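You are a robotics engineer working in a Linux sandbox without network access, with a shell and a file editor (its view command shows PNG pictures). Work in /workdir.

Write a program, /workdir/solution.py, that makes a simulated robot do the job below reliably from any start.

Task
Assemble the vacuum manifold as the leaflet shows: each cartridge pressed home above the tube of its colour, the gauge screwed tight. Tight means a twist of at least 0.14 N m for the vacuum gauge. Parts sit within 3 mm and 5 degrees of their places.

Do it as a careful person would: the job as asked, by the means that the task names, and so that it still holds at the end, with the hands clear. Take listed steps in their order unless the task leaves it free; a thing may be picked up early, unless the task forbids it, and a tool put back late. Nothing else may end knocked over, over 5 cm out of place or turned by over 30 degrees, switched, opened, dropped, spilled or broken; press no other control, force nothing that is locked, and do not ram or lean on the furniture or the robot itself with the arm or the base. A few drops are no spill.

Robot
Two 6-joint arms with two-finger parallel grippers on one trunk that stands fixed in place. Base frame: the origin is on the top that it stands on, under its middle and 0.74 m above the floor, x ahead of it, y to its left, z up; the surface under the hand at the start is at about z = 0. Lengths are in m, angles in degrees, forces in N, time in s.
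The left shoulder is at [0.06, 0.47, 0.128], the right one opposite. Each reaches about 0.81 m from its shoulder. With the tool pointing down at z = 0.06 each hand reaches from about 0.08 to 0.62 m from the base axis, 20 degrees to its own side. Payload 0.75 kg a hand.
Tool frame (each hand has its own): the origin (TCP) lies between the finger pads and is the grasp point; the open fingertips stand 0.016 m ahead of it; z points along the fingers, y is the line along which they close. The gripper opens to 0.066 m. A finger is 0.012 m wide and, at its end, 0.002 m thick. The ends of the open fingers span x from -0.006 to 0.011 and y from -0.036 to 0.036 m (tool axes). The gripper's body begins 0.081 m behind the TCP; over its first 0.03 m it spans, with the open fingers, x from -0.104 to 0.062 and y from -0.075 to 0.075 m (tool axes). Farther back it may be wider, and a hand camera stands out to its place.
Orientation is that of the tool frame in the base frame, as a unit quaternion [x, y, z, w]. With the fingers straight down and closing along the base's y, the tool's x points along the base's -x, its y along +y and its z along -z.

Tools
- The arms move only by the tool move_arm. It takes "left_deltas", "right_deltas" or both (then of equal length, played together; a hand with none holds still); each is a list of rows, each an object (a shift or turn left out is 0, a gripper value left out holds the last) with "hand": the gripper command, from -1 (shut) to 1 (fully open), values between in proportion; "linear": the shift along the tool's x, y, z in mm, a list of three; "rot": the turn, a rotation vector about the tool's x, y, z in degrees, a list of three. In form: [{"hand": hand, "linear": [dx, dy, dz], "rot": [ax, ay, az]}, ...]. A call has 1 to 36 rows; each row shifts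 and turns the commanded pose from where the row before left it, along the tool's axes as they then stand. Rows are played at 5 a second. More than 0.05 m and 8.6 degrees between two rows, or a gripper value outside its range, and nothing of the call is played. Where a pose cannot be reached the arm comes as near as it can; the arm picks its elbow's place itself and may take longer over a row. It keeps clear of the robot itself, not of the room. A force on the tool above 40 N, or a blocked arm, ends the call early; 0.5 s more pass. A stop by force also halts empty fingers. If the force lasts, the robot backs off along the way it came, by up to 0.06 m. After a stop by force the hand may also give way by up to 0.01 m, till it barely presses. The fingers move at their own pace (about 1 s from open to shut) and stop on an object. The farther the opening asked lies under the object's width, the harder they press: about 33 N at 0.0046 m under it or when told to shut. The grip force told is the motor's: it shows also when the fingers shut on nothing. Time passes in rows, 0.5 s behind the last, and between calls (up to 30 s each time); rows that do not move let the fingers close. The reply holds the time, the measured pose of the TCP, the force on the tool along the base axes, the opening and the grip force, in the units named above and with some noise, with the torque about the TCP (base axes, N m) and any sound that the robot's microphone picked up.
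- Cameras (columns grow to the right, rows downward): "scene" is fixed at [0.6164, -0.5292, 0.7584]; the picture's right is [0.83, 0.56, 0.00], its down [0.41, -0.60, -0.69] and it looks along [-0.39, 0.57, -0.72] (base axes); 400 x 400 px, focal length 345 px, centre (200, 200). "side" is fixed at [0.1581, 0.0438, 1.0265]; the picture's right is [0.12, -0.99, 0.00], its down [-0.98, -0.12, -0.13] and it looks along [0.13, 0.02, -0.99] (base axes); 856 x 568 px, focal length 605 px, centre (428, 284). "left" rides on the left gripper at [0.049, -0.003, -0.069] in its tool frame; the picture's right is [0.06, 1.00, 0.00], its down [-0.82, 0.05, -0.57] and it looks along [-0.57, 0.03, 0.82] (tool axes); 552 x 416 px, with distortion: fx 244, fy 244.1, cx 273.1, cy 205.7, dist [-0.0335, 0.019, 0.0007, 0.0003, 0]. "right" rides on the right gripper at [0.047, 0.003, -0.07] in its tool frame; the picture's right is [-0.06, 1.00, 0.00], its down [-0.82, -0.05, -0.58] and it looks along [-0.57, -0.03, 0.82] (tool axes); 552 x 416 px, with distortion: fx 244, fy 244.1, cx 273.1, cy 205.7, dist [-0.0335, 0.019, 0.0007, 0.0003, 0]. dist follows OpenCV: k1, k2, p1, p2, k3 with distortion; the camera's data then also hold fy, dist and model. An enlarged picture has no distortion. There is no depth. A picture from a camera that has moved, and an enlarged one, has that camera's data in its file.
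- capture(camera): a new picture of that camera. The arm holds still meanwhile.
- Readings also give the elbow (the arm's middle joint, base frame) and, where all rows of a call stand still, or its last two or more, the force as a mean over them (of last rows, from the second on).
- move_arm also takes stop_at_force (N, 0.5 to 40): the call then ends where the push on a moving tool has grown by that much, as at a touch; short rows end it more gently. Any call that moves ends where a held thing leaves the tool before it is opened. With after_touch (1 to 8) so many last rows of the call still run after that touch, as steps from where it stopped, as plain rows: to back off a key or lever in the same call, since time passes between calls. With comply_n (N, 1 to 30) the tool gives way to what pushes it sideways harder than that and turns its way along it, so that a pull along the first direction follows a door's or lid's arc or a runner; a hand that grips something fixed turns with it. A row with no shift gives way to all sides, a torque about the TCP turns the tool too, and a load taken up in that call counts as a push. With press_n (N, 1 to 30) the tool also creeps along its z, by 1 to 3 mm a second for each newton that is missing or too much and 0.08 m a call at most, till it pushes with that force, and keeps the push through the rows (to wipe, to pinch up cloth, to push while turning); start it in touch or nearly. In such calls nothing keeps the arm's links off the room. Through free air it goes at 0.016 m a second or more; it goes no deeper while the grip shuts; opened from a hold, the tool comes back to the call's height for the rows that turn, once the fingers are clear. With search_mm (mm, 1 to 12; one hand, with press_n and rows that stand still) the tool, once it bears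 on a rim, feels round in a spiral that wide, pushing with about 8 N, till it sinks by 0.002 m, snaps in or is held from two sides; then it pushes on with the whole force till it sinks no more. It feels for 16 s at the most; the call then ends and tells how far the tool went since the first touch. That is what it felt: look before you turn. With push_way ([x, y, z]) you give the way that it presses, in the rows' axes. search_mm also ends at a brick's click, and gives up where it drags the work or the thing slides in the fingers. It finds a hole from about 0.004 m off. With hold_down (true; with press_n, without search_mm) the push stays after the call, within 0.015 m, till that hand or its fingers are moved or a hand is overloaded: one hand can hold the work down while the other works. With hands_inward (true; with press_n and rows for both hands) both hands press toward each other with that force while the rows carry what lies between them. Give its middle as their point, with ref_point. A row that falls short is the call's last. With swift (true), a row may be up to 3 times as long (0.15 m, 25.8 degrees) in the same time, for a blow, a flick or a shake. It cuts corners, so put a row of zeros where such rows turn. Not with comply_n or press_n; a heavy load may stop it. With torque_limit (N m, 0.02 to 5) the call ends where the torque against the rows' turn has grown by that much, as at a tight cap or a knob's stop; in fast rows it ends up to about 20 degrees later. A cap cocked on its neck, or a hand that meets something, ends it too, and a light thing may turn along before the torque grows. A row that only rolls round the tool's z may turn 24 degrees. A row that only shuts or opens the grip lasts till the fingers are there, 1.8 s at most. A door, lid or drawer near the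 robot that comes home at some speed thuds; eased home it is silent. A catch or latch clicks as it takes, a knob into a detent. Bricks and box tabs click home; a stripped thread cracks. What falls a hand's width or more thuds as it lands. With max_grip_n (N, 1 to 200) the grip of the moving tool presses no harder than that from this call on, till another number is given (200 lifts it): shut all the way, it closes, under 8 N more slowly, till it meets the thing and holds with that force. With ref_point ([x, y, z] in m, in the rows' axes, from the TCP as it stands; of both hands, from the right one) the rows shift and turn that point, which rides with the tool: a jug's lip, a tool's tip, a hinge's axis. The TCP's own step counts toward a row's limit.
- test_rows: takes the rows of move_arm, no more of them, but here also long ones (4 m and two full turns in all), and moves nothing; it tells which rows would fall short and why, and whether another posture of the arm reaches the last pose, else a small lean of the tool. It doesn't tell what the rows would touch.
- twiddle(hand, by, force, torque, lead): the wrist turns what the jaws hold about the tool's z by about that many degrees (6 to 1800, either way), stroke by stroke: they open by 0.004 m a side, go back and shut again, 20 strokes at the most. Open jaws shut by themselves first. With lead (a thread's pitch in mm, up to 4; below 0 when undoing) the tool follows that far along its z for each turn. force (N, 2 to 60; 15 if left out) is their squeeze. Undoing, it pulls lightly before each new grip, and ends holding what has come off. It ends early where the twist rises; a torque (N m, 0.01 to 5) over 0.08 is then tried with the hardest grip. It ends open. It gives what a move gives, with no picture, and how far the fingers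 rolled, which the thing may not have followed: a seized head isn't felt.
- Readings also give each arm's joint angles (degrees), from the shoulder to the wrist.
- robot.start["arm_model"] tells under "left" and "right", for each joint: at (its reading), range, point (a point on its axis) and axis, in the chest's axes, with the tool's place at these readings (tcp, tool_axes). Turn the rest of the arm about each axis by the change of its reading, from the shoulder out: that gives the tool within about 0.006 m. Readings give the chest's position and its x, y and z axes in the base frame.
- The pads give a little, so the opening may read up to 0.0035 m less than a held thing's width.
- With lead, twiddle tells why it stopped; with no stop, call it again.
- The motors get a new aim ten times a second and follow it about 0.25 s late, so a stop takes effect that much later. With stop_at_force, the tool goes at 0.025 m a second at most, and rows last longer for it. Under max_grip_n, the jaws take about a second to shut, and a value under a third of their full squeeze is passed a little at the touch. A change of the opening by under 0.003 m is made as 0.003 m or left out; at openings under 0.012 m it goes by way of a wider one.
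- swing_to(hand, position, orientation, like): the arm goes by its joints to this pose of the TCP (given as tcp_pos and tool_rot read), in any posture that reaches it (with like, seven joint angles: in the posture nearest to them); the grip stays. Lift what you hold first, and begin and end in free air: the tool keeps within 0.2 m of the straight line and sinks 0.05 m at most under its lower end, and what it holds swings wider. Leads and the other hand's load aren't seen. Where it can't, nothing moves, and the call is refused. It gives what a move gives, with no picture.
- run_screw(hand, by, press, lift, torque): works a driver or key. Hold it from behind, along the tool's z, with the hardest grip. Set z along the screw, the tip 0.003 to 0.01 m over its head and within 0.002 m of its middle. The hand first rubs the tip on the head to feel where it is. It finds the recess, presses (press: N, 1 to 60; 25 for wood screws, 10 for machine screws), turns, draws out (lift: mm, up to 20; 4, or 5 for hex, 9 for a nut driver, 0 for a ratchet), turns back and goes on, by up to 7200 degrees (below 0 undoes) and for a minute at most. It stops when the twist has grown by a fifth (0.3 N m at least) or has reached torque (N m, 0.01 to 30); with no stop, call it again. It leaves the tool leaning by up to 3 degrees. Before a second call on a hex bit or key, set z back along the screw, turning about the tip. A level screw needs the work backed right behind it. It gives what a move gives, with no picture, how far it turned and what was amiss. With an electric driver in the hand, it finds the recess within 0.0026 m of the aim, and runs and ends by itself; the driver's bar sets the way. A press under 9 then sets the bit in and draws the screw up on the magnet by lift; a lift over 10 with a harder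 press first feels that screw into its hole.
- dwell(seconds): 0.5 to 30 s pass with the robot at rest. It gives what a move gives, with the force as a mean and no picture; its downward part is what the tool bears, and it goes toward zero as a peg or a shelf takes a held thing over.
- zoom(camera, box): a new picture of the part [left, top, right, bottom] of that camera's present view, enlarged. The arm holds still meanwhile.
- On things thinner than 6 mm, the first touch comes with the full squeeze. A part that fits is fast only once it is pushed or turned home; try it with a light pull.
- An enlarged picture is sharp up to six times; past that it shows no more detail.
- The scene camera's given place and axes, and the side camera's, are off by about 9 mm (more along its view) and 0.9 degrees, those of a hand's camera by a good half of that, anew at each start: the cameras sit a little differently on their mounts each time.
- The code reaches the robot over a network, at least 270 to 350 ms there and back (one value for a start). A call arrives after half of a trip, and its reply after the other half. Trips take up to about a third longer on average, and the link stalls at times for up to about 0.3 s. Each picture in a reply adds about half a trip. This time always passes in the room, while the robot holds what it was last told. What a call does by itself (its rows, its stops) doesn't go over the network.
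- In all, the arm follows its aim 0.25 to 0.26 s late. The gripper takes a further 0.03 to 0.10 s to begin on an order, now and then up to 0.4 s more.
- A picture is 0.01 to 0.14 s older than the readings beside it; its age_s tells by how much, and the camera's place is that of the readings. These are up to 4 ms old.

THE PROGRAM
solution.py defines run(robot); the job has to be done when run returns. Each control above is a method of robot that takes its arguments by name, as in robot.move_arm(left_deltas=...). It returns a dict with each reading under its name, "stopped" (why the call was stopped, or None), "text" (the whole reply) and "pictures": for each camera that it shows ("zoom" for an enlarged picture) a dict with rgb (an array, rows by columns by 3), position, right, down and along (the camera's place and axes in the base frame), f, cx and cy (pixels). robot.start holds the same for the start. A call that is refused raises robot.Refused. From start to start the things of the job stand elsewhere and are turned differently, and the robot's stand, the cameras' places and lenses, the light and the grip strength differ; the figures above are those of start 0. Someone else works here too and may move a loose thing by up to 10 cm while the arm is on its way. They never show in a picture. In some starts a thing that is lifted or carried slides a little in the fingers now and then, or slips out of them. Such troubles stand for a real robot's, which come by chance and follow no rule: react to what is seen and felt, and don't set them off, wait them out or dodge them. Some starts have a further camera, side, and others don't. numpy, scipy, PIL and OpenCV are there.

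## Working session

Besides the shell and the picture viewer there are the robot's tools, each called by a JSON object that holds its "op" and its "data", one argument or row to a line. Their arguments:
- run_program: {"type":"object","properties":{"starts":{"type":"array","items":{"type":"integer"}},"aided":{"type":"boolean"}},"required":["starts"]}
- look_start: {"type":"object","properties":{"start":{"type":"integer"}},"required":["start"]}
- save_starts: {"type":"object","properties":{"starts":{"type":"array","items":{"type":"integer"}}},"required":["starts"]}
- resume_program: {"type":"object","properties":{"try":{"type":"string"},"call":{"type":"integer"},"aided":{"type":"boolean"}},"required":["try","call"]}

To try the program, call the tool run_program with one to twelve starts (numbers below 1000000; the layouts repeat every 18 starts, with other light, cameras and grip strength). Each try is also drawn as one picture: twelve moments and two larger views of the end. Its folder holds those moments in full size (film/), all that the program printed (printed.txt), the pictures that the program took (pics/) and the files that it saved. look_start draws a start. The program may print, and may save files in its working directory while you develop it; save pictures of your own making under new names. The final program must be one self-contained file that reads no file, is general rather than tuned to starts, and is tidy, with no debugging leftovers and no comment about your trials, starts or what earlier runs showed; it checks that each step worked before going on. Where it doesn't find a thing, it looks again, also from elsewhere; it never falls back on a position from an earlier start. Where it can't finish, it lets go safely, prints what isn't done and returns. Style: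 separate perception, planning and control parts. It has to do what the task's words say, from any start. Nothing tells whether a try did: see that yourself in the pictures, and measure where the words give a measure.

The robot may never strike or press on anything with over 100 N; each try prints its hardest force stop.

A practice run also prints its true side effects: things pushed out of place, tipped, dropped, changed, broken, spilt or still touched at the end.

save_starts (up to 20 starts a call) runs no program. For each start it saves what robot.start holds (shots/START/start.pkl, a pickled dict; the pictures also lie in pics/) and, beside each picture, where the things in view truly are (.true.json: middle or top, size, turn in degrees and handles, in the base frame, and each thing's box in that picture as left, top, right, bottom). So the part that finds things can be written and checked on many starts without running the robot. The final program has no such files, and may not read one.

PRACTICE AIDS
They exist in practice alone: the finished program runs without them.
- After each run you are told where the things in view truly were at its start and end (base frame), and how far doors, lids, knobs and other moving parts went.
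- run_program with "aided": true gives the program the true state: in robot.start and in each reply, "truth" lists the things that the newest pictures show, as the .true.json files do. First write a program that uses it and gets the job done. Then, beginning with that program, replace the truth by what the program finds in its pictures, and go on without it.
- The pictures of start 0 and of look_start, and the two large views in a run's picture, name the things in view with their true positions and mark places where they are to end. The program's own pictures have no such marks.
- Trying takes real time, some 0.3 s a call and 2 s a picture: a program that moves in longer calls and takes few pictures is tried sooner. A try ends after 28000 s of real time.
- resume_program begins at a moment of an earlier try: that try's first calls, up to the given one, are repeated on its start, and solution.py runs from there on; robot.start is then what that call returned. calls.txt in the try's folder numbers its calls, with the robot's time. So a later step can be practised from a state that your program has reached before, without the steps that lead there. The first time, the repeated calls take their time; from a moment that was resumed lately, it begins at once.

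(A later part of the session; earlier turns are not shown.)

```bash
cd /workdir; cat src/d_world.py
```

```text
# =============================================================================
# Perception, part 2: one estimate of the arms' errors and of all things' places
#
# Whatever is seen hangs on a chain of links from the table, and so does each camera. The
# links' unknowns are fitted to all sightings at once, so every picture also calibrates its arm.
# =============================================================================

def spread_of(shift, angle):
    """Six spreads from a shift in mm and an angle in degrees, each one number or three."""
    return np.r_[np.broadcast_to(shift, 3) * MM, np.broadcast_to(angle, 3) * DEG]


class Unknown:
    """Numbers that are fitted to the pictures, each expected near zero within its spread."""

    def __init__(self, spread):
        self.spread = np.asarray(spread, float)
        self.value = np.zeros(len(self.spread))


class Placement(Unknown):
    """A pose in a parent's frame that may be off along the parent's axes and about a pivot."""

    def __init__(self, T, spread, pivot=None):
        super().__init__(spread)
        self.T, self.pivot = T, T[:3, 3] if pivot is None else pivot

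    def local(self):
        R = rotation(self.value[3:])
        return pose(self.pivot + self.value[:3] + R @ (self.T[:3, 3] - self.pivot), R @ self.T[:3, :3])

    def extend(self, parent, slopes):
        slopes[self] = slope = np.zeros((6, 6))
        slope[:3, :3] = slope[3:, 3:] = parent[:3, :3]
        slope[:3, 3:] = crossing(apply(parent, self.pivot + self.value[:3])) @ parent[:3, :3]
        return parent @ self.local()


class Posture:
    """A hand's arm at one reading of its joints."""

    def __init__(self, hand, reading):
        self.hand, self.reading, self.terms = hand, reading, hand.error_terms(reading)

    def joints(self):
        return self.reading + self.terms @ self.hand.errors.value

    def extend(self, parent, slopes):
        T, axes, points = self.hand.kinematics.chain(self.joints())
        slopes[self.hand.errors] = np.hstack([np.cross(points, axes), axes]).T @ self.terms
        return T


def follow(chain):
    """The pose at a chain's end, and how each unknown moves it (as a twist about the origin)."""
    T, slopes = np.eye(4), {}
    for link in chain:
        T = link.extend(T, slopes)
    return T, slopes


def relate(viewer, target):
    """A target's pose in a viewer's frame, and how each unknown twists it in its own frame."""
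    (A, viewer_slopes), (B, slopes) = viewer, target
    into = np.kron(np.eye(2), B[:3, :3].T)
    into[:3, 3:] = -B[:3, :3].T @ crossing(B[:3, 3])
    return inverse(A) @ B, {unknown: into @ (slopes.get(unknown, 0) - viewer_slopes.get(unknown, 0))
                            for unknown in {**slopes, **viewer_slopes}}


class Hand:
    """What is known of one arm and its hand: the joints' errors, the camera's mount, the present state.
    What the joints' errors leave unexplained is a wobble that holds only near the present posture."""

    def __init__(self, name, start):
        self.name = name
        self.kinematics = Kinematics(start["arm_model"][name], np.array(start["chest position"]))
        self.errors = Unknown(np.array([1.5, 0.8, 0.8, 3, 2, 2.2, 0.06, 0.06, 0.6, 0.4]) * DEG)
        self.mount = Placement(inverse(tool_pose(start, name)) @ camera_pose(start["pictures"][name]),
                               spread_of((4, 4, 6), 0.35))
        self.lens = View(start["pictures"][name])
        for hull in finger_hulls(FULL_GAP, 2 * MM):
            self.lens.cover(apply(inverse(self.mount.T), hull))
        self.table_rgb = None
        self.gap = start[name + "_finger_gap"]
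        self.posture = Posture(self, self.kinematics.solve(tool_pose(start, name)))
        self.wobbles, self.wobbled_at = (), None

    def read(self, T):
        """Takes in a reading of the tool's pose. An arm that waits creeps a little."""
        distance, angle = apart(self.kinematics.forward(self.posture.reading), T)
        if distance > 0.2 * MM or angle > 0.12 * DEG:
            reading = self.kinematics.solve(T)
            if reading is None:
                raise Trouble(f"the {self.name} arm is overstretched")
            self.posture = Posture(self, reading)

    def error_terms(self, reading):
        """How the errors turn the joints: an offset for each, and some give under the arm's weight."""
        return np.hstack([np.eye(6), np.diag(self.kinematics.gravity(reading))[:, 1:5]])

    def reading_for(self, joints):
        return joints - self.error_terms(joints) @ self.errors.value

    def add_wobble(self):
        if self.wobbled_at is not self.posture:
            self.wobbles += (Placement(np.eye(4), spread_of(0.3, 0.08) if self.wobbles else spread_of(0.7, 0.2)),)
            self.wobbled_at = self.posture

    def wobble(self):
        return follow(self.wobbles)[0]

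    def chain(self):
        return self.posture, *self.wobbles

    def joints(self):
        return self.posture.joints()

    def pose(self):
        return self.kinematics.forward(self.joints()) @ self.wobble()

    def spheres(self, q):
        T, _, joints = self.kinematics.chain(q)
        return np.vstack([arm_spheres(joints), placed_spheres(T, hand_spheres(round(self.gap, 3)))])


def tool_pose(reply, name):
    return pose(reply[name + "_tcp_pos"], Rotation.from_quat(reply[name + "_tool_rot"]).as_matrix())


def camera_pose(picture):
    axes = np.column_stack([picture["right"], picture["down"], picture["along"]])
    return pose(picture["position"], Rotation.from_matrix(axes).as_matrix())


class Thing:
    """A thing of the job. Its parent is the table (None), another thing or a hand."""

    def __init__(self, name, shape, rests=(np.eye(4),), grasps=(), is_round=False, exactness=1.0):
        self.name, self.shape, self.rests, self.grasps = name, shape, rests, grasps
        self.is_round, self.exactness = is_round, exactness
        self.middle = (shape.corners().min(0) + shape.corners().max(0)) / 2
        self.parent = self.placement = self.width = self.last_pose = None
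        self.failed_grips = []

    def known(self):
        return self.placement is not None and (not isinstance(self.parent, Thing) or self.parent.known())

    def chain(self):
        return (*(self.parent.chain() if self.parent else ()), self.placement)

    def pose(self):
        return (self.parent.pose() if self.parent else np.eye(4)) @ self.placement.local()

    def solids(self):
        return self.shape.placed(self.pose())

    def slope(self):
        """How much higher the highest corner of the foot is than its middle."""
        return 0 if self.is_round else np.abs(self.pose()[2, :2]) @ self.shape.halves.max(0)[:2]

    def rides_on(self, other):
        return self is other or isinstance(self.parent, Thing) and self.parent.rides_on(other)

    def put(self, parent, local, spread, pivot=None):
        self.parent = parent
        self.placement = Placement(local, spread, apply(local, self.middle) if pivot is None else pivot)

    def lose(self):
        self.last_pose, self.parent, self.placement = self.pose(), None, None

    def loosen(self, spread):
        """Allows for the thing having shifted since it was last seen."""
        self.put(self.parent, self.placement.local(), spread, PAD if isinstance(self.parent, Hand) else None)

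    def family(self):
        """The things that this one rests on, from the table up, and itself."""
        return [*(self.parent.family() if isinstance(self.parent, Thing) else ()), self]


class Sighting:
    """A fit between two chains. No fit is trusted beyond what the shapes' sizes are good for."""

    def __init__(self, camera, target, fit, exactness=1.0):
        self.camera, self.target, self.T, self.quality = camera, target, fit.T, fit.quality
        inexact = np.diag(spread_of(0.15, 0.1) ** 2) + np.outer(fit.ranging, fit.ranging) * (0.12 * MM) ** 2
        soften = np.linalg.inv(np.eye(6) + fit.information @ inexact / exactness ** 2)
        self.information = soften @ fit.information
        self.middle = np.linalg.solve(self.information + np.diag(spread_of(50, 50) ** -2), soften @ fit.pull)

    def miss(self, T):
        return twist_of(inverse(self.T) @ T) - self.middle


class World:
    """The things, the hands and the fit over all sightings. The newest sightings are weighed anew
    at every step; older ones are folded into fixed normal equations."""

    RECENT = 50

    def __init__(self, hands, things):
        self.hands, self.things = hands, things
        self.sightings, self.columns, self.factor = [], {}, None
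        self.normal, self.pull = np.zeros((0, 0)), np.zeros(0)

    def solids(self, *left_out):
        """The table and all on it, but for these things, what rides on them and what is held."""
        return joined([TABLE_TOP, POLE] + [
            thing.solids() for thing in self.things
            if thing.known() and thing.parent not in self.hands and not any(map(thing.rides_on, left_out))])

    def other(self, hand):
        return self.hands[hand is self.hands[0]]

    def held_by(self, hand):
        return next((thing for thing in self.things if thing.parent is hand and thing.known()), None)

    def expect(self, camera, target):
        """The pose of one chain's end as seen from another's, and its covariance."""
        T, slopes = relate(follow(camera), follow(target))
        covariance = np.diag(spread_of(0.05, 0.02) ** 2)
        fitted = np.zeros((6, len(self.pull)))
        for unknown, slope in slopes.items():
            slope = slope * unknown.spread
            if unknown in self.columns:
                fitted[:, self.columns[unknown]] = slope
            else:
                covariance += slope @ slope.T
        return T, covariance + (fitted @ cho_solve(self.factor, fitted.T, check_finite=False) if self.factor else 0)

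    def surprise(self, sighting):
        """How many spreads a sighting lies from what was expected."""
        T, covariance = self.expect(sighting.camera, sighting.target)
        miss, information = sighting.miss(T), sighting.information
        return np.sqrt(abs(miss @ np.linalg.solve(np.eye(6) + information @ covariance, information @ miss)))

    def add(self, sighting):
        for unknown in {**follow(sighting.camera)[1], **follow(sighting.target)[1]}:
            if unknown not in self.columns:
                size, count = len(self.pull), len(unknown.value)
                self.columns[unknown] = np.arange(size, size + count)
                self.normal, self.pull = np.pad(self.normal, (0, count)), np.pad(self.pull, (0, count))
                self.normal[size:, size:] = np.eye(count)
        self.sightings.append(sighting)
        if len(self.sightings) > self.RECENT:
            self.enter([self.sightings.pop(0)], self.normal, self.pull)
        for attempt in range(5):
            if self.improve(trusted=sighting if attempt == 0 else None) < 1 * DEG:
                break

    def enter(self, sightings, normal, pull, trusted=None):
        """Adds sightings to normal equations, in units of the spreads; those that disagree lose weight."""
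        ends = functools.cache(follow)
        for sighting in sightings:
            T, slopes = relate(ends(sighting.camera), ends(sighting.target))
            slope = np.hstack([slope * unknown.spread for unknown, slope in slopes.items()])
            columns = np.concatenate([self.columns[unknown] for unknown in slopes])
            miss = sighting.miss(T)
            weight = 1 if sighting is trusted else 1 / (1 + miss @ sighting.information @ miss / 16)
            weighted = weight * slope.T @ sighting.information
            normal[np.ix_(columns, columns)] += weighted @ slope
            pull[columns] += weighted @ (sum(slope @ unknown.value for unknown, slope in slopes.items()) - miss)

    def improve(self, trusted):
        """One Gauss-Newton step. Gives the largest change."""
        normal, pull = self.normal.copy(), self.pull.copy()
        self.enter(self.sightings, normal, pull, trusted)
        self.factor = cho_factor(normal, overwrite_a=True, check_finite=False)
        values, largest = cho_solve(self.factor, pull, check_finite=False), 0
        for unknown, columns in self.columns.items():
            value = values[columns] * unknown.spread
            unknown.value, largest = value, max(largest, np.abs(value - unknown.value).max())
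        return largest
```

```bash
cd /workdir; cat src/e_eyes.py src/f_planning.py
```

```text
# =============================================================================
# Perception, part 3: taking pictures and finding the things in them
# =============================================================================

FREE_ON_TABLE, PROPPED = spread_of((100, 100, 0.3), (0.15, 0.15, 30)), spread_of((100, 100, 10), (9, 9, 30))
NUDGED = spread_of((5, 5, 0.5), (0.3, 0.3, 4))


class Shot:
    """A hand camera's picture with the chain that the camera hung on."""

    def __init__(self, hand, view):
        self.hand, self.view, self.camera = hand, view, (*hand.chain(), hand.mount)
        self.seen = set()

    def pose(self):
        return follow(self.camera)[0]


class Eyes:
    GOOD_FIT, SURE_FIT = 0.5, 0.6

    def __init__(self, robot, world):
        self.robot, self.world, self.rng = robot, world, np.random.default_rng(0)
        self.finger_fits = []

    def shoot(self, hand, close_on=None):
        """Takes a picture, enlarged around the given solids where that pays."""
        window = self.window(hand, close_on) if close_on else None
        if window:
            picture = self.robot.zoom(camera=hand.name, box=window)["pictures"]["zoom"]
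        else:
            picture = self.robot.capture(camera=hand.name)["pictures"][hand.name]
        hand.read(camera_pose(picture) @ inverse(hand.mount.T))
        for moved in self.world.hands:
            if moved is hand or self.world.held_by(moved):
                moved.add_wobble()
        shot = Shot(hand, View(picture))
        self.balance(shot)
        if not window and hand.gap > 0.05 and not self.world.held_by(hand):
            self.see_fingers(shot)
        self.cover_robot(shot.view, hand, shot.pose())
        return shot

    def window(self, hand, solids):
        corners = apply(inverse(hand.pose() @ hand.mount.local()), solids.corners())
        pixels, size = hand.lens.project(corners), hand.lens.size
        low, high = np.clip(pixels.min(0) - 15, 0, size), np.clip(pixels.max(0) + 15, 0, size)
        finest = hand.lens.focal * 0.25 * MM / np.median(np.linalg.norm(corners, axis=1))
        half = max(*((high - low) / size), finest, 1 / 6) * size / 2
        middle = np.clip((low + high) / 2, half, size - half)
        return np.r_[middle - half, middle + half].astype(int).tolist() if half[0] < 0.4 * size[0] else None

    def balance(self, shot):
        """Judges all colours against the table's, taken from the greenest pixels where it should show."""
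        view, camera, hand = shot.view, shot.pose(), shot.hand
        pixels = (np.mgrid[0.02:1:0.03, 0.02:1:0.03].reshape(2, -1).T * view.size)
        targets = apply(camera, view.rays(pixels))
        reach, index, _ = self.world.solids().cast(camera[:3, 3], targets)
        spots = (camera[:3, 3] + (targets - camera[:3, 3]) * np.minimum(reach, 9)[:, None])[:, :2]
        rgb = view.soft[view.nearest(pixels)] + 1
        rgb = rgb[(index == 0) & ((spots > TABLE_AREA[0]) & (spots < TABLE_AREA[1])).all(1)
                  & (rgb[:, 1] > 0.4 * np.percentile(rgb[:, 1], 80))]
        if len(rgb) > 30 or hand.table_rgb is None:
            greenness = rgb[:, 1] / rgb[:, 0]
            table = np.median(rgb[greenness >= np.percentile(greenness, 70)], 0)
            for _ in range(3):
                alike = (np.abs(colour_features(rgb, table)) < (0.05, 0.08, 0.6)).all(1)
                table = np.median(rgb[alike], 0) if alike.any() else table
            hand.table_rgb = table
        view.classify(hand.table_rgb)

    def cover_robot(self, view, hand, camera):
        """Leaves out the hand's own fingers, and of the other arm all that is not behind its load."""
        for hull in finger_hulls(hand.gap, 1.2 * MM):
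            view.cover(apply(inverse(hand.mount.local()), hull))
        other = self.world.other(hand)
        tool = inverse(camera) @ other.pose()
        depth = apply(tool, PAD)[2] if self.world.held_by(other) else np.inf
        balls = placed_spheres(inverse(camera), other.spheres(other.joints()))
        view.cover_spheres(balls[(balls[:, 2] < depth) & (balls[:, 3] > 0)])
        for hull in finger_hulls(other.gap, 1.5 * MM):
            if 0.05 < apply(tool, hull)[:, 2].min() < depth:
                view.cover(apply(tool, hull))

    def see_fingers(self, shot):
        """The open fingertips show how the camera sits on the hand."""
        if self.finger_fits.count(shot.hand) < 3:
            guess, covariance = self.world.expect((shot.hand.mount,), ())
            fit = fit_shape(shot.view, lambda T: finger_outline(shot.hand.gap, inverse(T)[:3, 3]),
                            guess, covariance, self.rng)
            if fit and fit.quality > 0.7:
                self.world.add(Sighting((shot.hand.mount,), (), fit))
                self.finger_fits.append(shot.hand)

    def outliner(self, view, thing, at):
        """A function that gives the thing's outline for a pose in the camera, were the thing at `at`."""
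        here = thing.pose() if thing.known() else None
        others = [self.world.solids(thing).placed(inverse(at))]
        for other in self.world.things:
            if other is not thing and other.known():
                if other.rides_on(thing):
                    others.append(other.solids().placed(inverse(here)))
                elif other.parent in self.world.hands:
                    others.append(other.solids().placed(inverse(at)))
        return lambda T: outline_of(thing.shape, joined(others), inverse(T)[:3, 3], at[2, :3], 1 / view.focal)

    def sight(self, shot, thing):
        """A sighting of a known thing near where it is expected, or None."""
        guess, covariance = self.world.expect(shot.camera, thing.chain())
        if inverse(guess)[:3, 3] @ guess[2, :3] > thing.shape.halves.max():
            return None
        doubt = np.sqrt(np.trace(covariance[:3, :3]))
        if doubt > 0.012 and thing.parent is None:
            yaws = np.arange(-15, 16, 3) * DEG
            fits = self.fits_around(shot, thing, thing.pose(), 0.015 + 2 * doubt, yaws, 1, FREE_ON_TABLE)
            fit = fits[0] if fits else None
        else:
            fit = fit_shape(shot.view, self.outliner(shot.view, thing, thing.pose()), guess, covariance, self.rng,
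                            leniency=0.6)
        if fit is None or fit.quality < self.GOOD_FIT:
            return None
        sighting = Sighting(shot.camera, thing.chain(), fit, thing.exactness)
        return sighting if self.world.surprise(sighting) < 6 else None

    def track(self, shot, thing, good=GOOD_FIT):
        """Fits a known thing to a picture. True if it is where it was expected."""
        if thing not in shot.seen and thing.known():
            sighting = self.sight(shot, thing)
            if sighting and sighting.quality >= good:
                self.world.add(sighting)
                shot.seen.add(thing)
        return thing in shot.seen

    def track_all(self, shot, things):
        """Tracks things. Where none shows of those that stand together, they may have been nudged."""
        for thing in things:
            self.track(shot, thing)
        for root in [thing for thing in things if thing.known() and thing.parent is None]:
            group, placement = [thing for thing in things if thing.rides_on(root)], root.placement
            if not shot.seen.intersection(group):
                root.loosen(NUDGED)
                if not any([self.track(shot, thing, self.SURE_FIT) for thing in group]):
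                    root.placement = placement

    def choose(self, shot, thing, places, good=SURE_FIT):
        """Puts a thing at the first (parent, placement) that no later one clearly beats in the picture.
        False if the picture shows it at none."""
        best = thing.parent, thing.placement, None
        for thing.parent, thing.placement in places:
            sighting = self.sight(shot, thing)
            if sighting and sighting.quality > good:
                best, good = (thing.parent, thing.placement, sighting), sighting.quality + 0.04
        thing.parent, thing.placement, sighting = best
        if sighting:
            self.world.add(sighting)
            shot.seen.add(thing)
        return sighting is not None

    def parts_in_view(self, shot, thing, fit):
        """For each solid of a fitted thing: the share that is in view, and the share where bare table shows."""
        parts = thing.shape[thing.shape.colours < ANY].placed(fit.T)
        grid = np.mgrid[-0.6:0.7:0.3, -0.6:0.7:0.3, -0.8:0.9:0.4].reshape(3, -1).T
        pixels = shot.view.project(np.array([apply(T, grid * half) for T, half in zip(parts.frames, parts.halves)]))
        shown = shot.view.shows(pixels)
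        return shown.mean(1), (shown * shot.view.like(TABLE, pixels)).mean(1)

    def fits_around(self, shot, thing, rest, radius, yaws, keep, spread):
        """Fits from the best places of a scan around a pose, the best first."""
        camera, fits = shot.pose(), []
        middle = apply(rest, thing.middle)[:2]
        seen_from = unit(camera[:3, 3] - apply(rest, thing.middle)) if spread is PROPPED else EZ
        centred = shifted(rest, -np.r_[middle, 0])
        for place in scan(shot.view, camera, thing.shape, centred, middle, radius, yaws, keep, seen_from):
            placement = Placement(place, spread, apply(place, thing.middle))
            guess, covariance = self.world.expect(shot.camera, (placement,))
            sight, up = unit(inverse(guess)[:3, 3] - thing.middle), place[2, :3]
            pinned = np.zeros((6, 6))
            pinned[:3, :3] = (np.eye(3) - np.outer(sight, sight)) / (3 * MM + spread[2] / 2) ** 2
            pinned[3:, 3:] = np.outer(up, up) / (4 * DEG + spread[3] / 2) ** 2
            covariance = np.linalg.inv(np.linalg.inv(covariance) + pinned)
            outliner = self.outliner(shot.view, thing, place)
            fit = fit_shape(shot.view, outliner, guess, covariance, self.rng)
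            if fit and spread is PROPPED:
                fit = fit_shape(shot.view, outliner, fit.T, covariance / 4, self.rng)
            fits.append(fit)
        return sorted(filter(None, fits), key=lambda fit: -fit.quality)

    def hues(self, shot, band, others):
        """How much of a round band is seen to be of each marking colour, from 0 to 1."""
        camera, (radius, _, half) = shot.pose(), band.halves[0]
        grid = np.mgrid[-0.5:0.6:0.5, -0.5:0.6:0.5, -0.8:0.9:0.2].reshape(3, -1).T
        points = apply(band.frames[0], grid * (radius, radius, half))
        _, index, normal = (band + others[others.colours != GLASS]).cast(camera[:3, 3], points)
        pixels = shot.view.project(apply(inverse(camera), points))
        seen = (index == 0) & ~normal.any(1) & shot.view.shows(pixels)
        return {colour: (shot.view.like(colour, pixels) * seen).mean() for colour in PLACES}

    def is_plausible(self, shot, thing, fit):
        """Whether a fit shows the thing whole, resting on something, in free space, and with a colour
        of its own that does not come from another thing."""
        shown = self.parts_in_view(shot, thing, fit)[0] / thing.exactness
        if fit.quality < self.GOOD_FIT or shown.min() < 0.3 or shown.mean() < 0.8:
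            return False
        T, others = shot.pose() @ fit.T, self.world.solids(thing)
        distances = others[1:].distances(apply(T, np.vstack([thing.middle, thing.shape.surface()])))
        if distances[0] < 4 * MM or distances.min() < -3.5 * MM:
            return False
        if others.distances(apply(T, thing.shape.surface())).min() > 8 * MM:
            return False
        band = thing.shape[np.isin(thing.shape.colours, list(PLACES))].placed(T)
        if not len(band):
            return True
        hues, alike = self.hues(shot, band, others), others[others.colours == band.colours[0]]
        if len(alike) and np.isfinite(alike.cast(shot.pose()[:3, 3], band.frames[:, :3, 3])[0][0]):
            return False
        return hues[band.colours[0]] >= max(0.15, *hues.values())

    def discover(self, shot, thing, rests, radius=1.0, spread=FREE_ON_TABLE):
        """Searches for a thing that lies as in one of these poses, within a radius of it and turned in any way.
        True if it is found beyond doubt."""
        yaws = np.arange(0, 360, 10 if thing.is_round else 5) * DEG
        fits = [(fit, rest) for rest in rests for fit in self.fits_around(shot, thing, rest, radius, yaws, 3, spread)
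                if self.parts_in_view(shot, thing, fit)[1].max() < 0.5]
        good = [(fit, rest) for fit, rest in fits if self.is_plausible(shot, thing, fit)]
        if not good:
            return False
        best, rest = max(good, key=lambda pair: pair[0].quality)
        rivals = [(fit, 0.06) for fit, _ in good] + [(fit, -0.02) for fit, _ in fits if not thing.is_round]
        for fit, lead in rivals:
            distance, angle = apart(fit.T, best.T)
            if (distance > 0.015 or not thing.is_round and angle > 20 * DEG) and fit.quality + lead > best.quality:
                return False
        thing.put(None, settled(shot.pose() @ best.T, rest), spread)
        self.world.add(Sighting(shot.camera, thing.chain(), best, thing.exactness))
        shot.seen.add(thing)
        return True


def settled(T, rest):
    """The pose nearest to T in which a thing rests on the table in the given way."""
    D = T @ inverse(rest)
    return flat_pose(*D[:2, 3], np.arctan2(D[1, 0] - D[0, 1], D[0, 0] + D[1, 1])) @ rest


# =============================================================================
# Planning, part 1: postures, clearance and routes
# =============================================================================

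AROUND_POLE = rod(0, 0, 45, (250, 1000), ANY) + box((-400, 0), 22, (0, 1000), ANY)


def shortfall(value, good, poor):
    """A cost that is 0 while a value is good and 1 where it has become poor."""
    return max(0.0, (good - value) / (good - poor)) ** 2


def posture_for(hand, T):
    """The joint angles for a tool pose and how awkward they are; (None, inf) if out of reach."""
    q = hand.kinematics.solve(T)
    if q is None:
        return None, np.inf
    reading = q - hand.errors.value[:6]
    room, elbow, wrist = hand.kinematics.room(reading) / DEG, reading[2] / DEG, reading[4] / DEG
    if room < 3 or elbow < 26 or wrist < 12:
        return None, np.inf
    return q, (shortfall(room, 18, 5) + shortfall(elbow, 50, 30) + shortfall(wrist, 32, 15)
               + 0.4 * (q[3] / (90 * DEG)) ** 2 + 0.15 * (q[5] / np.pi) ** 2)


def parked(hand):
    side = np.sign(hand.kinematics.shoulder[1])
    return hand.kinematics.solve(tool_down(hand.kinematics.shoulder + (0.22, 0.07 * side, 0.16), np.pi))


def sphere_gap(a, b):
    return (cdist(a[:, :3], b[:, :3]) - a[:, 3:] - b[:, 3]).min()


class Room:
    """The space that one arm has: among obstacles, with what it carries, and beside the other arm
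    in any of the given postures (parked, if none are given)."""

    def __init__(self, world, hand, obstacles, load=None, beside=()):
        self.hand, self.obstacles = hand, obstacles[obstacles.halves[:, 2] > 0.1 * MM] + AROUND_POLE
        self.load = np.zeros((0, 4)) if load is None else spheres(load.surface(), 0)
        other = world.other(hand)
        balls = np.vstack([other.spheres(q) for q in beside or [parked(other)]])
        self.other = np.vstack([balls[balls[:, 3] > 0], balls[balls[:, 3] == 0][::7]])
        self.bounds = np.column_stack([self.obstacles.frames[:, :3, 3], np.linalg.norm(self.obstacles.halves, axis=1)])

    def clearance(self, q, gap):
        T, _, joints = self.hand.kinematics.chain(q)
        links = arm_spheres(joints)
        body = placed_spheres(T, np.vstack([self.load, hand_spheres(round(gap, 3))]))
        large = np.vstack([links[4:], body[body[:, 3] > 0]])
        least = min(sphere_gap(np.vstack([large, body[::6]]), self.other) - 0.01,
                    sphere_gap(body, links[:1]) - 0.016, sphere_gap(body[::3], links[1:6]),
                    sphere_gap(body[-3:], links[7:11]) + 0.04)
        for balls in (large, body[body[:, 3] == 0]):
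            near = (cdist(self.bounds[:, :3], balls[:, :3]) - balls[:, 3]).min(1) - self.bounds[:, 3] < 0.04
            if near.any():
                least = min(least, (self.obstacles[near].distances(balls[:, :3]) - balls[:, 3]).min())
        return min(least, 0.04)

    def routes(self, start, goal, gap):
        """Smooth paths of joint angles that keep well clear of everything."""
        ends = [min(self.clearance(q, gap) - 1.5 * MM, 0.02) for q in (start, goal)]
        paths = (bezier([start, *bend, goal], 48) for bend in self.bends(start, goal, gap))
        return (path for path in paths if self.is_free(path, gap, ends))

    def bends(self, start, goal, gap):
        """Control points for a route: plain arcs first, then random ones that lead away from what is near."""
        rng, raised = np.random.default_rng(0), np.array([0, -1, -0.3, 0, 0.6, 0]) * DEG
        for height, shares in itertools.product((0, 8, 16, 28, 45), ((0.3, 0.7), (0, 1), (0, 0, 1, 1))):
            yield [start + (goal - start) * share + raised * height for share in shares]
        away = [unit([self.clearance(q + nudge, gap) - self.clearance(q, gap) for nudge in np.eye(6) * DEG])
                for q in (start, goal)]
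        for size in np.linspace(0.3, 1.2, 600):
            yield [start + (goal - start) * share + size * (
                raised * rng.uniform(0, 50) + (away[share > 0.5] * rng.uniform(0, 40) + rng.normal(0, noise, 6)) * DEG)
                for share, noise in ((0, 4), (0.3, 22), (0.7, 22), (1, 4))]

    def is_free(self, path, gap, ends):
        readings = path - self.hand.errors.value[:6]
        slack = np.column_stack([list(map(self.hand.kinematics.room, readings)), readings[:, [2, 4]]])
        if (slack < np.minimum(np.array([2.5, 20, 8]) * DEG, slack[[0, -1]].min(0) - 0.1 * DEG)).any():
            return False
        travel = np.r_[0, np.cumsum(np.linalg.norm(np.diff(path, axis=0) * [0.5, 0.5, 0.4, 0.15, 0.2, 0.08], axis=1))]
        needed = np.minimum(0.02, np.minimum(ends[0] + 0.1 * travel, ends[1] + 0.1 * (travel[-1] - travel)))
        order = sorted(range(1, len(path) - 1), key=lambda i: -(i & -i))
        return all(self.clearance(path[i], gap) >= needed[i] for i in order)


def hidden_share(eye, points, solids, balls):
    """The share of the points that solids or spheres hide from an eye."""
    rays, centres = points - eye, balls[:, :3] - eye
    shares = np.clip(centres @ rays.T / (rays * rays).sum(1), 0, 1)
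    grazed = np.linalg.norm(centres[:, None] - shares[..., None] * rays, axis=2) < balls[:, 3:]
    return (grazed.any(0) | (solids[solids.colours != GLASS].cast(eye, points)[0] < 0.97)).mean()


def bezier(points, count):
    shares = np.linspace(0, 1, count)[:, None, None]
    points = np.array(points)[None]
    while points.shape[1] > 1:
        points = points[:, :-1] * (1 - shares) + points[:, 1:] * shares
    return points[:, 0]


def straight(hand, A, B):
    """The joint angles along a straight line of the tool, or None if part of it is out of reach."""
    count = int(max(np.array(apart(A, B)) / (0.006, 2 * DEG))) + 2
    path = [hand.kinematics.solve(between(A, B, share)) for share in np.linspace(0, 1, count)]
    if any(q is None for q in path) or np.abs(np.diff(path, axis=0)).max() > 25 * DEG:
        return None


def looking_at(hand, spot, distance, bearing, slant, roll=0.0):
    """The tool pose from which the clear part of the picture shows a spot. The line of sight runs
    towards the bearing and slants from straight down; roll turns the hand about that line."""
    T = turn(EZ * bearing) @ turn(-EY * slant) @ turn(EZ * roll) @ tool_down((0, 0, 0), np.pi, -12 * DEG)
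    sight = rotation(EZ * bearing) @ rotation(-EY * slant) @ -EZ
    return shifted(T, spot - distance * sight - T[:3, :3] @ hand.mount.T[:3, 3])
```

```bash
cd /workdir; cat src/g_transfers.py
```

```text
# =============================================================================
# Planning, part 2: which hand takes a thing, how it holds it, and where it looks from
# =============================================================================

STANDOFF, HOVER, PLAY = 60 * MM, 12 * MM, 1.6 * MM


class Grasp:
    """The tool's pose in a thing's frame, the width between the pads, and how much this hold is disliked."""

    def __init__(self, T, width, cost=0.0):
        self.T, self.width, self.cost = T, width, cost


def grasps(spot, width, back, yaws, leans, cost=0.0, best_lean=0):
    """Grasps that have a spot between the pads, `back` behind the fingertips (mm and degrees)."""
    return [Grasp(tool_down(np.array(spot) * MM, yaw * DEG, lean * DEG) @ pose((-PAD_X, 0, back * MM - TIP_Z)),
                  width * MM, cost + ((lean - best_lean) / 50) ** 2) for yaw in yaws for lean in leans]


def awkward_grasps(width, heights):
    """Shallow grasps across a slim thing, for where it lies close to something."""
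    return [grasp for z in heights for side in (1, -1) for grasp in grasps(
        (0, 0, z), width, 3.2, [0], side * np.arange(45, 136, 22.5), cost=1, best_lean=side * 90)]


RACK_GRASPS = (grasps((37, 0, 76), 30, 7, (90, 270), range(-60, 61, 10))
               + grasps((33, 0, 76), 8, 7, (0, 180), range(-40, 41, 10), cost=0.3))
LID_GRASPS = (grasps((4, 0, 15), 58, 4.5, (0, 180), range(-40, 41, 10))
              + grasps((0, 0, 27), 14, 5, range(0, 360, 45), range(-40, 41, 20), cost=3))
TUBE_GRASPS = (grasps((0, 0, 68), 16, 7, [0], range(-20, 21, 10))
               + grasps((0, 0, 70), 16, 4.5, [0], range(-60, 61, 10), cost=0.2)
               + awkward_grasps(16, (20, 40, 60)))
GAUGE_GRASPS = (grasps((0, 0, 29), 42, 8, [0], range(-70, 71, 10))
                + grasps((0, 0, 28), 42, 5, [0], range(130, 231, 10), cost=1, best_lean=180))
SCREWING_GRASPS = [Grasp(tool_down(29 * MM * EZ, 0, lean * DEG) @ pose((0, 0, 7 * MM - TIP_Z)), 42 * MM, abs(lean) / 15)
                   for lean in (0, 15, -15, 30, -30, 45, -45)]
CARTRIDGE_GRASPS = awkward_grasps(15.5, (20, 40, 60)) + [
    grasp for lean, z in ((30, 36), (40, 43), (50, 47), (60, 50), (75, 50), (90, 45), (90, 30), (100, 40), (105, 40),
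                          (110, 40), (120, 40), (135, 40))
    for side in (1, -1) for grasp in grasps((0, 0, z), 15.5, 4.5, [0], [side * lean], best_lean=side * 65)]


class Site:
    """A place for a thing: its pose on a parent (None is the table), how far it slides in from the
    mouth, how far above its seat it may be let go, and whether it has to be pressed home."""

    def __init__(self, parent, local, depth=0.0, fall=0.0, snaps=False):
        self.parent, self.local, self.depth, self.fall, self.snaps = parent, local, depth, fall, snaps

    def pose(self):
        return (self.parent.pose() if self.parent else np.eye(4)) @ self.local

    def offset(self, thing):
        """How far a thing is from here: sideways, upwards, and in angle."""
        T = inverse(self.pose()) @ thing.pose()
        angle = angle_between(T[:3, 2], EZ) if thing.is_round else np.linalg.norm(rotation_vector(T[:3, :3]))
        return np.linalg.norm(T[:2, 3]), T[2, 3], angle

    def holds(self, thing):
        if not thing.known() or thing.parent is not self.parent:
            return False
        aside, above, angle = self.offset(thing)
        return aside < 3.5 * MM and abs(above) + thing.slope() / 2 < max(3 * MM, self.depth / 9) and angle < 4.5 * DEG


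class Access:
    """How a hand gets at a thing at a site: the thing's spin there, how high above its seat it is
    held, the fingers' opening, and the way along which the open hand comes or goes."""

    def __init__(self, hand, grasp, spin, height, opening, way, cost):
        self.hand, self.grasp, self.spin, self.height = hand, grasp, spin, height
        self.opening, self.way, self.cost = opening, way, cost

    def tool(self, T, back=0.0):
        """The tool's pose when the thing's seat is at T."""
        return shifted(T @ turn(EZ * self.spin) @ self.grasp.T, EZ * self.height + self.way * back)


class Stop:
    """A site at which a thing is taken up or put down, with the best access for each hand and grasp."""

    def __init__(self, world, thing, site, taking):
        self.thing, self.site, self.T = thing, site, site.pose()
        margins = [(22, 0), (14, 0.1), (8, 0.4), (5, 1.5)] if taking else [(14, 0), (8, 0.05), (4, 0.2)]
        self.margins = np.array(margins) * (MM, 1)
        self.rolls = (0, 12, -12, 24, -24, 36, -36, 46, -46) if taking else (0,)
        self.heights = np.arange(0, (0 if taking else site.fall) + MM, 3 * MM)
        others = TABLE_TOP.placed(pose(-3 * MM * EZ)) + world.solids(thing)[1:]
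        self.rooms = {hand: Room(world, hand, others) for hand in world.hands}
        self.lift = HOVER + lift_from(thing, site)
        self.postures, self.access = functools.cache(self.postures), functools.cache(self.access)

    def spins(self, grasp):
        """How a round thing may be taken to be turned, each with a cost: if it lies, the fingers close about level."""
        up, closing = self.T[2, :3], grasp.T[:3, 1]
        if not self.thing.is_round:
            return [(0.0, 0.0)]
        if up[2] > 0.7:
            return [(spin * DEG, 0.0) for spin in range(0, 360, 10)]
        level = np.arctan2(up[1], up[0]) - np.arctan2(closing[1], closing[0])
        return [(level + (side + roll) * DEG, abs(roll) / 15) for side in (90, -90) for roll in self.rolls]

    def postures(self, hand, grasp):
        """The spins at which the tool can be at the seat and above it, the least awkward first."""
        found = []
        for spin, cost in self.spins(grasp):
            T = self.T @ turn(EZ * spin) @ grasp.T
            low, low_cost = posture_for(hand, T) if T[2, 2] < 0.1 else (None, np.inf)
            if low is not None:
                high, high_cost = posture_for(hand, shifted(T, EZ * self.lift))
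                if high is not None and np.abs(high - low).max() < 60 * DEG:
                    failures = sum(np.less(apart(T, failed), (0.03, 25 * DEG)).all()
                                   for failed in self.thing.failed_grips)
                    found.append((cost + 0.7 * low_cost + 0.3 * high_cost + 0.6 * failures ** 2, spin))
        return sorted(found)

    def access(self, hand, grasp):
        """The cheapest access, or None."""
        best = None
        for cost, spin in self.postures(hand, grasp):
            T = self.T @ turn(EZ * spin) @ grasp.T
            ways = [-T[:3, 2]] if -T[2, 2] > 0.99 else [-T[:3, 2], unit(EZ - T[:3, 2]), EZ]
            for height, (margin, dislike) in itertools.product(self.heights, self.margins):
                least = cost + dislike + 0.3 * (height > 0) + height / 0.012
                opening = min(grasp.width + margin, FULL_GAP)
                if least >= (best.cost if best else np.inf) or self.crowding(hand, T, [EZ * height], opening) > 9:
                    continue
                lifting = self.crowding(hand, T, np.outer(np.linspace(height, self.lift, 4), EZ), grasp.width)
                for way in ways if lifting < 9 else ():
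                    shifts = EZ * height + np.outer([0, 0.12, 0.3, 0.6, 1], way) * STANDOFF
                    total = least + max(lifting, self.crowding(hand, T, shifts, opening))
                    if total < (best.cost if best else np.inf) and self.slips_off(T, shifts - EZ * height, opening):
                        best = Access(hand, grasp, spin, height, opening, way, total)
        return best

    def crowding(self, hand, T, shifts, gap):
        """A cost for how near the arm comes to other things when the tool is shifted so."""
        least = np.inf
        for shift in shifts:
            q = posture_for(hand, shifted(T, shift))[0]
            least = min(least, -1 if q is None else self.rooms[hand].clearance(q, gap))
            if least < 1.2 * MM:
                return np.inf
        return 2 * shortfall(least, 7 * MM, 1.2 * MM)

    def slips_off(self, T, shifts, gap):
        """Whether the open hand passes the thing itself."""
        balls = placed_spheres(T, hand_spheres(round(gap, 3)))
        own = self.thing.shape.placed(self.T)
        return all((own.distances(balls[:, :3] + shift) - balls[:, 3]).min() > 1.5 * MM for shift in shifts)


def lift_from(thing, site):
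    """How far a thing has to rise from a site to be above all that it stands in."""
    parent, top = site.parent, 0.0
    while parent:
        top, parent = max(top, parent.solids().corners()[:, 2].max()), parent.parent
    return top - site.pose()[2, 3] if site.parent else 0.02


def best_transfer(hands, source, target):
    """The cheapest (cost, access to take, access to put) for one hand, or None."""
    bounds = []
    for hand, grasp in itertools.product(hands, source.thing.grasps):
        first = source.postures(hand, grasp)
        second = first and target.postures(hand, grasp)
        if second:
            bounds.append((grasp.cost + first[0][0] + second[0][0], hand, grasp))
    best = None
    for bound, hand, grasp in sorted(bounds, key=lambda entry: entry[0]):
        if best and bound >= best[0]:
            break
        take = source.access(hand, grasp)
        put = take and target.access(hand, grasp)
        if put and (not best or grasp.cost + take.cost + put.cost < best[0]):
            best = grasp.cost + take.cost + put.cost, take, put
    return best


def free_sites(world, thing, rng):
    """Sites on the table with room around the thing, at random."""
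    others, surface = world.solids(thing)[1:], thing.shape.surface()
    for rest in thing.rests[:1] * 300 + thing.rests * 400:
        place = flat_pose(rng.uniform(0.08, 0.52), rng.uniform(-0.42, 0.42), rng.uniform(0, 2 * np.pi))
        T = place @ shifted(rest, -apply(rest, thing.middle) * (1, 1, 0))
        if others.distances(apply(T, surface)).min() > 0.03:
            yield Site(None, T)


def plan_transfer(world, thing, site, relays):
    """The cost, the access with which to take a thing, and the site to bring it to: its own, or, where
    no hand can well do both, one of the relays, from which it can go on. None if there is no way."""
    source = Stop(world, thing, Site(thing.parent, thing.placement.local()), taking=True)
    target = Stop(world, thing, site, taking=False)
    direct = best_transfer(world.hands, source, target)
    plans = [(direct[0], direct[1], site)] if direct else []
    can_take = any(itertools.starmap(source.access, itertools.product(world.hands, thing.grasps)))
    if can_take and thing.parent is None and (not direct or direct[0] > 3.5):
        for relay in relays:
            first = best_transfer(world.hands, source, Stop(world, thing, relay, taking=False))
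            second = first and best_transfer(world.hands, Stop(world, thing, relay, taking=True), target)
            if second:
                plans.append((1.5 + 0.5 * first[0] + second[0], first[1], relay))
                if len(plans) > 12:
                    break
    return min(plans, key=lambda plan: plan[0], default=None)


def viewpoint(room, solids, hidden_by, distances, slant, earlier, rng):
    """A (cost, posture) from which a hand's camera sees these solids well, at about this slant,
    and not from where they were looked at earlier."""
    hand, corners = room.hand, solids.corners()
    spot = (corners.min(0) + corners.max(0)) / 2
    probes = spot + (corners[rng.permutation(len(corners))[:32]] - spot) * 0.8
    best = np.inf, None
    for _ in range(700):
        off, distance = rng.uniform(-25, 20) * DEG, rng.uniform(*distances)
        T = looking_at(hand, spot, distance, rng.uniform(-np.pi, np.pi), slant + off, rng.uniform(-np.pi, np.pi))
        q, cost = posture_for(hand, T)
        eye = apply(T, hand.mount.T[:3, 3])
        cost += (off / (30 * DEG)) ** 2 + distance / distances[1]
        cost += sum(shortfall(np.linalg.norm(np.cross(unit(eye - spot), unit(other - spot))), 0.8, 0.3)
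                    for other in earlier)
        if cost < best[0]:
            framed = hand.lens.shows(hand.lens.project(apply(inverse(T @ hand.mount.T), corners))).mean()
            cost += 4 * (1 - framed) + 0.15 * np.abs(q - hand.joints()).max()
        if cost < best[0]:
            cost += 5 * hidden_share(eye, probes, hidden_by, room.other)
        if cost < best[0] and room.clearance(q, FULL_GAP) > 0.025:
            best = cost, q
    return best


def next_aim(misses):
    """Where to aim a thing at its site, given its poses there when it did not go in. The likeliest
    place for the mouth is near, not where it has been tried, and away from an end that stayed up."""
    grid = np.mgrid[-5:5.1:0.5, -5:5.1:0.5].reshape(2, -1).T * MM
    chance = 1 / (1 + (grid ** 2).sum(1) / (2 * MM) ** 2) ** 2
    for T in misses:
        chance *= 1 - 0.7 * (np.linalg.norm(grid - T[:2, 3], axis=1) < PLAY)
        if np.linalg.norm(T[:2, 2]) > np.sin(2.5 * DEG):
            chance *= 1 - 0.8 * ((grid - T[:2, 3]) @ T[:2, 2] < 0)
    return np.r_[grid[np.argmax((cdist(grid, grid) < PLAY) @ chance)], 0]


class Stroke:
    """A turn of the hand about an upright round thing, clockwise from a first spin."""

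    def __init__(self, access, angle):
        self.access, self.angle = access, angle

    def path(self, angle, sink=0.0):
        """The joint angles for turning on from where the hand is."""
        hand, grasp = self.access.hand, self.access.grasp.T
        axis = hand.kinematics.forward(hand.joints()) @ inverse(grasp)
        path = [hand.kinematics.solve(axis @ flat_pose(0, 0, -angle * share, -sink * share) @ grasp)
                for share in np.linspace(0, 1, int(abs(angle) / (5 * DEG)) + 2)]
        return None if any(q is None for q in path) else np.array(path)


def plan_stroke(world, thing):
    """The best stroke with which any hand can screw an upright thing in, or None."""
    T, best, pitch = thing.pose(), (np.inf, None), 10 * DEG
    for hand, grasp in itertools.product(world.hands, SCREWING_GRASPS):
        room, opening, run = Room(world, hand, world.solids(thing)), grasp.width + 14 * MM, []
        for spin in np.arange(54, 0, -1) * pitch if grasp.cost < best[0] else ():
            tool = T @ turn(EZ * spin) @ grasp.T
            q, cost = posture_for(hand, tool)
            if q is None or room.clearance(q, opening) < 4 * MM:
                run = []
                continue
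            if run and np.abs(q - run[-1][0]).max() > 3 * pitch:
                run = []
            run = run[-18:] + [(q, cost, spin, tool)]
            for first, (_, _, start, tool) in enumerate(run[:-4]):
                total = grasp.cost + np.mean([entry[1] for entry in run[first:]]) + 1.5 * np.pi / (start - spin)
                if total < best[0] and posture_for(hand, tool @ pose(-EZ * STANDOFF))[0] is not None:
                    best = total, Stroke(Access(hand, grasp, start, 0, opening, -tool[:3, 2], total), start - spin)
    return best[1]
```

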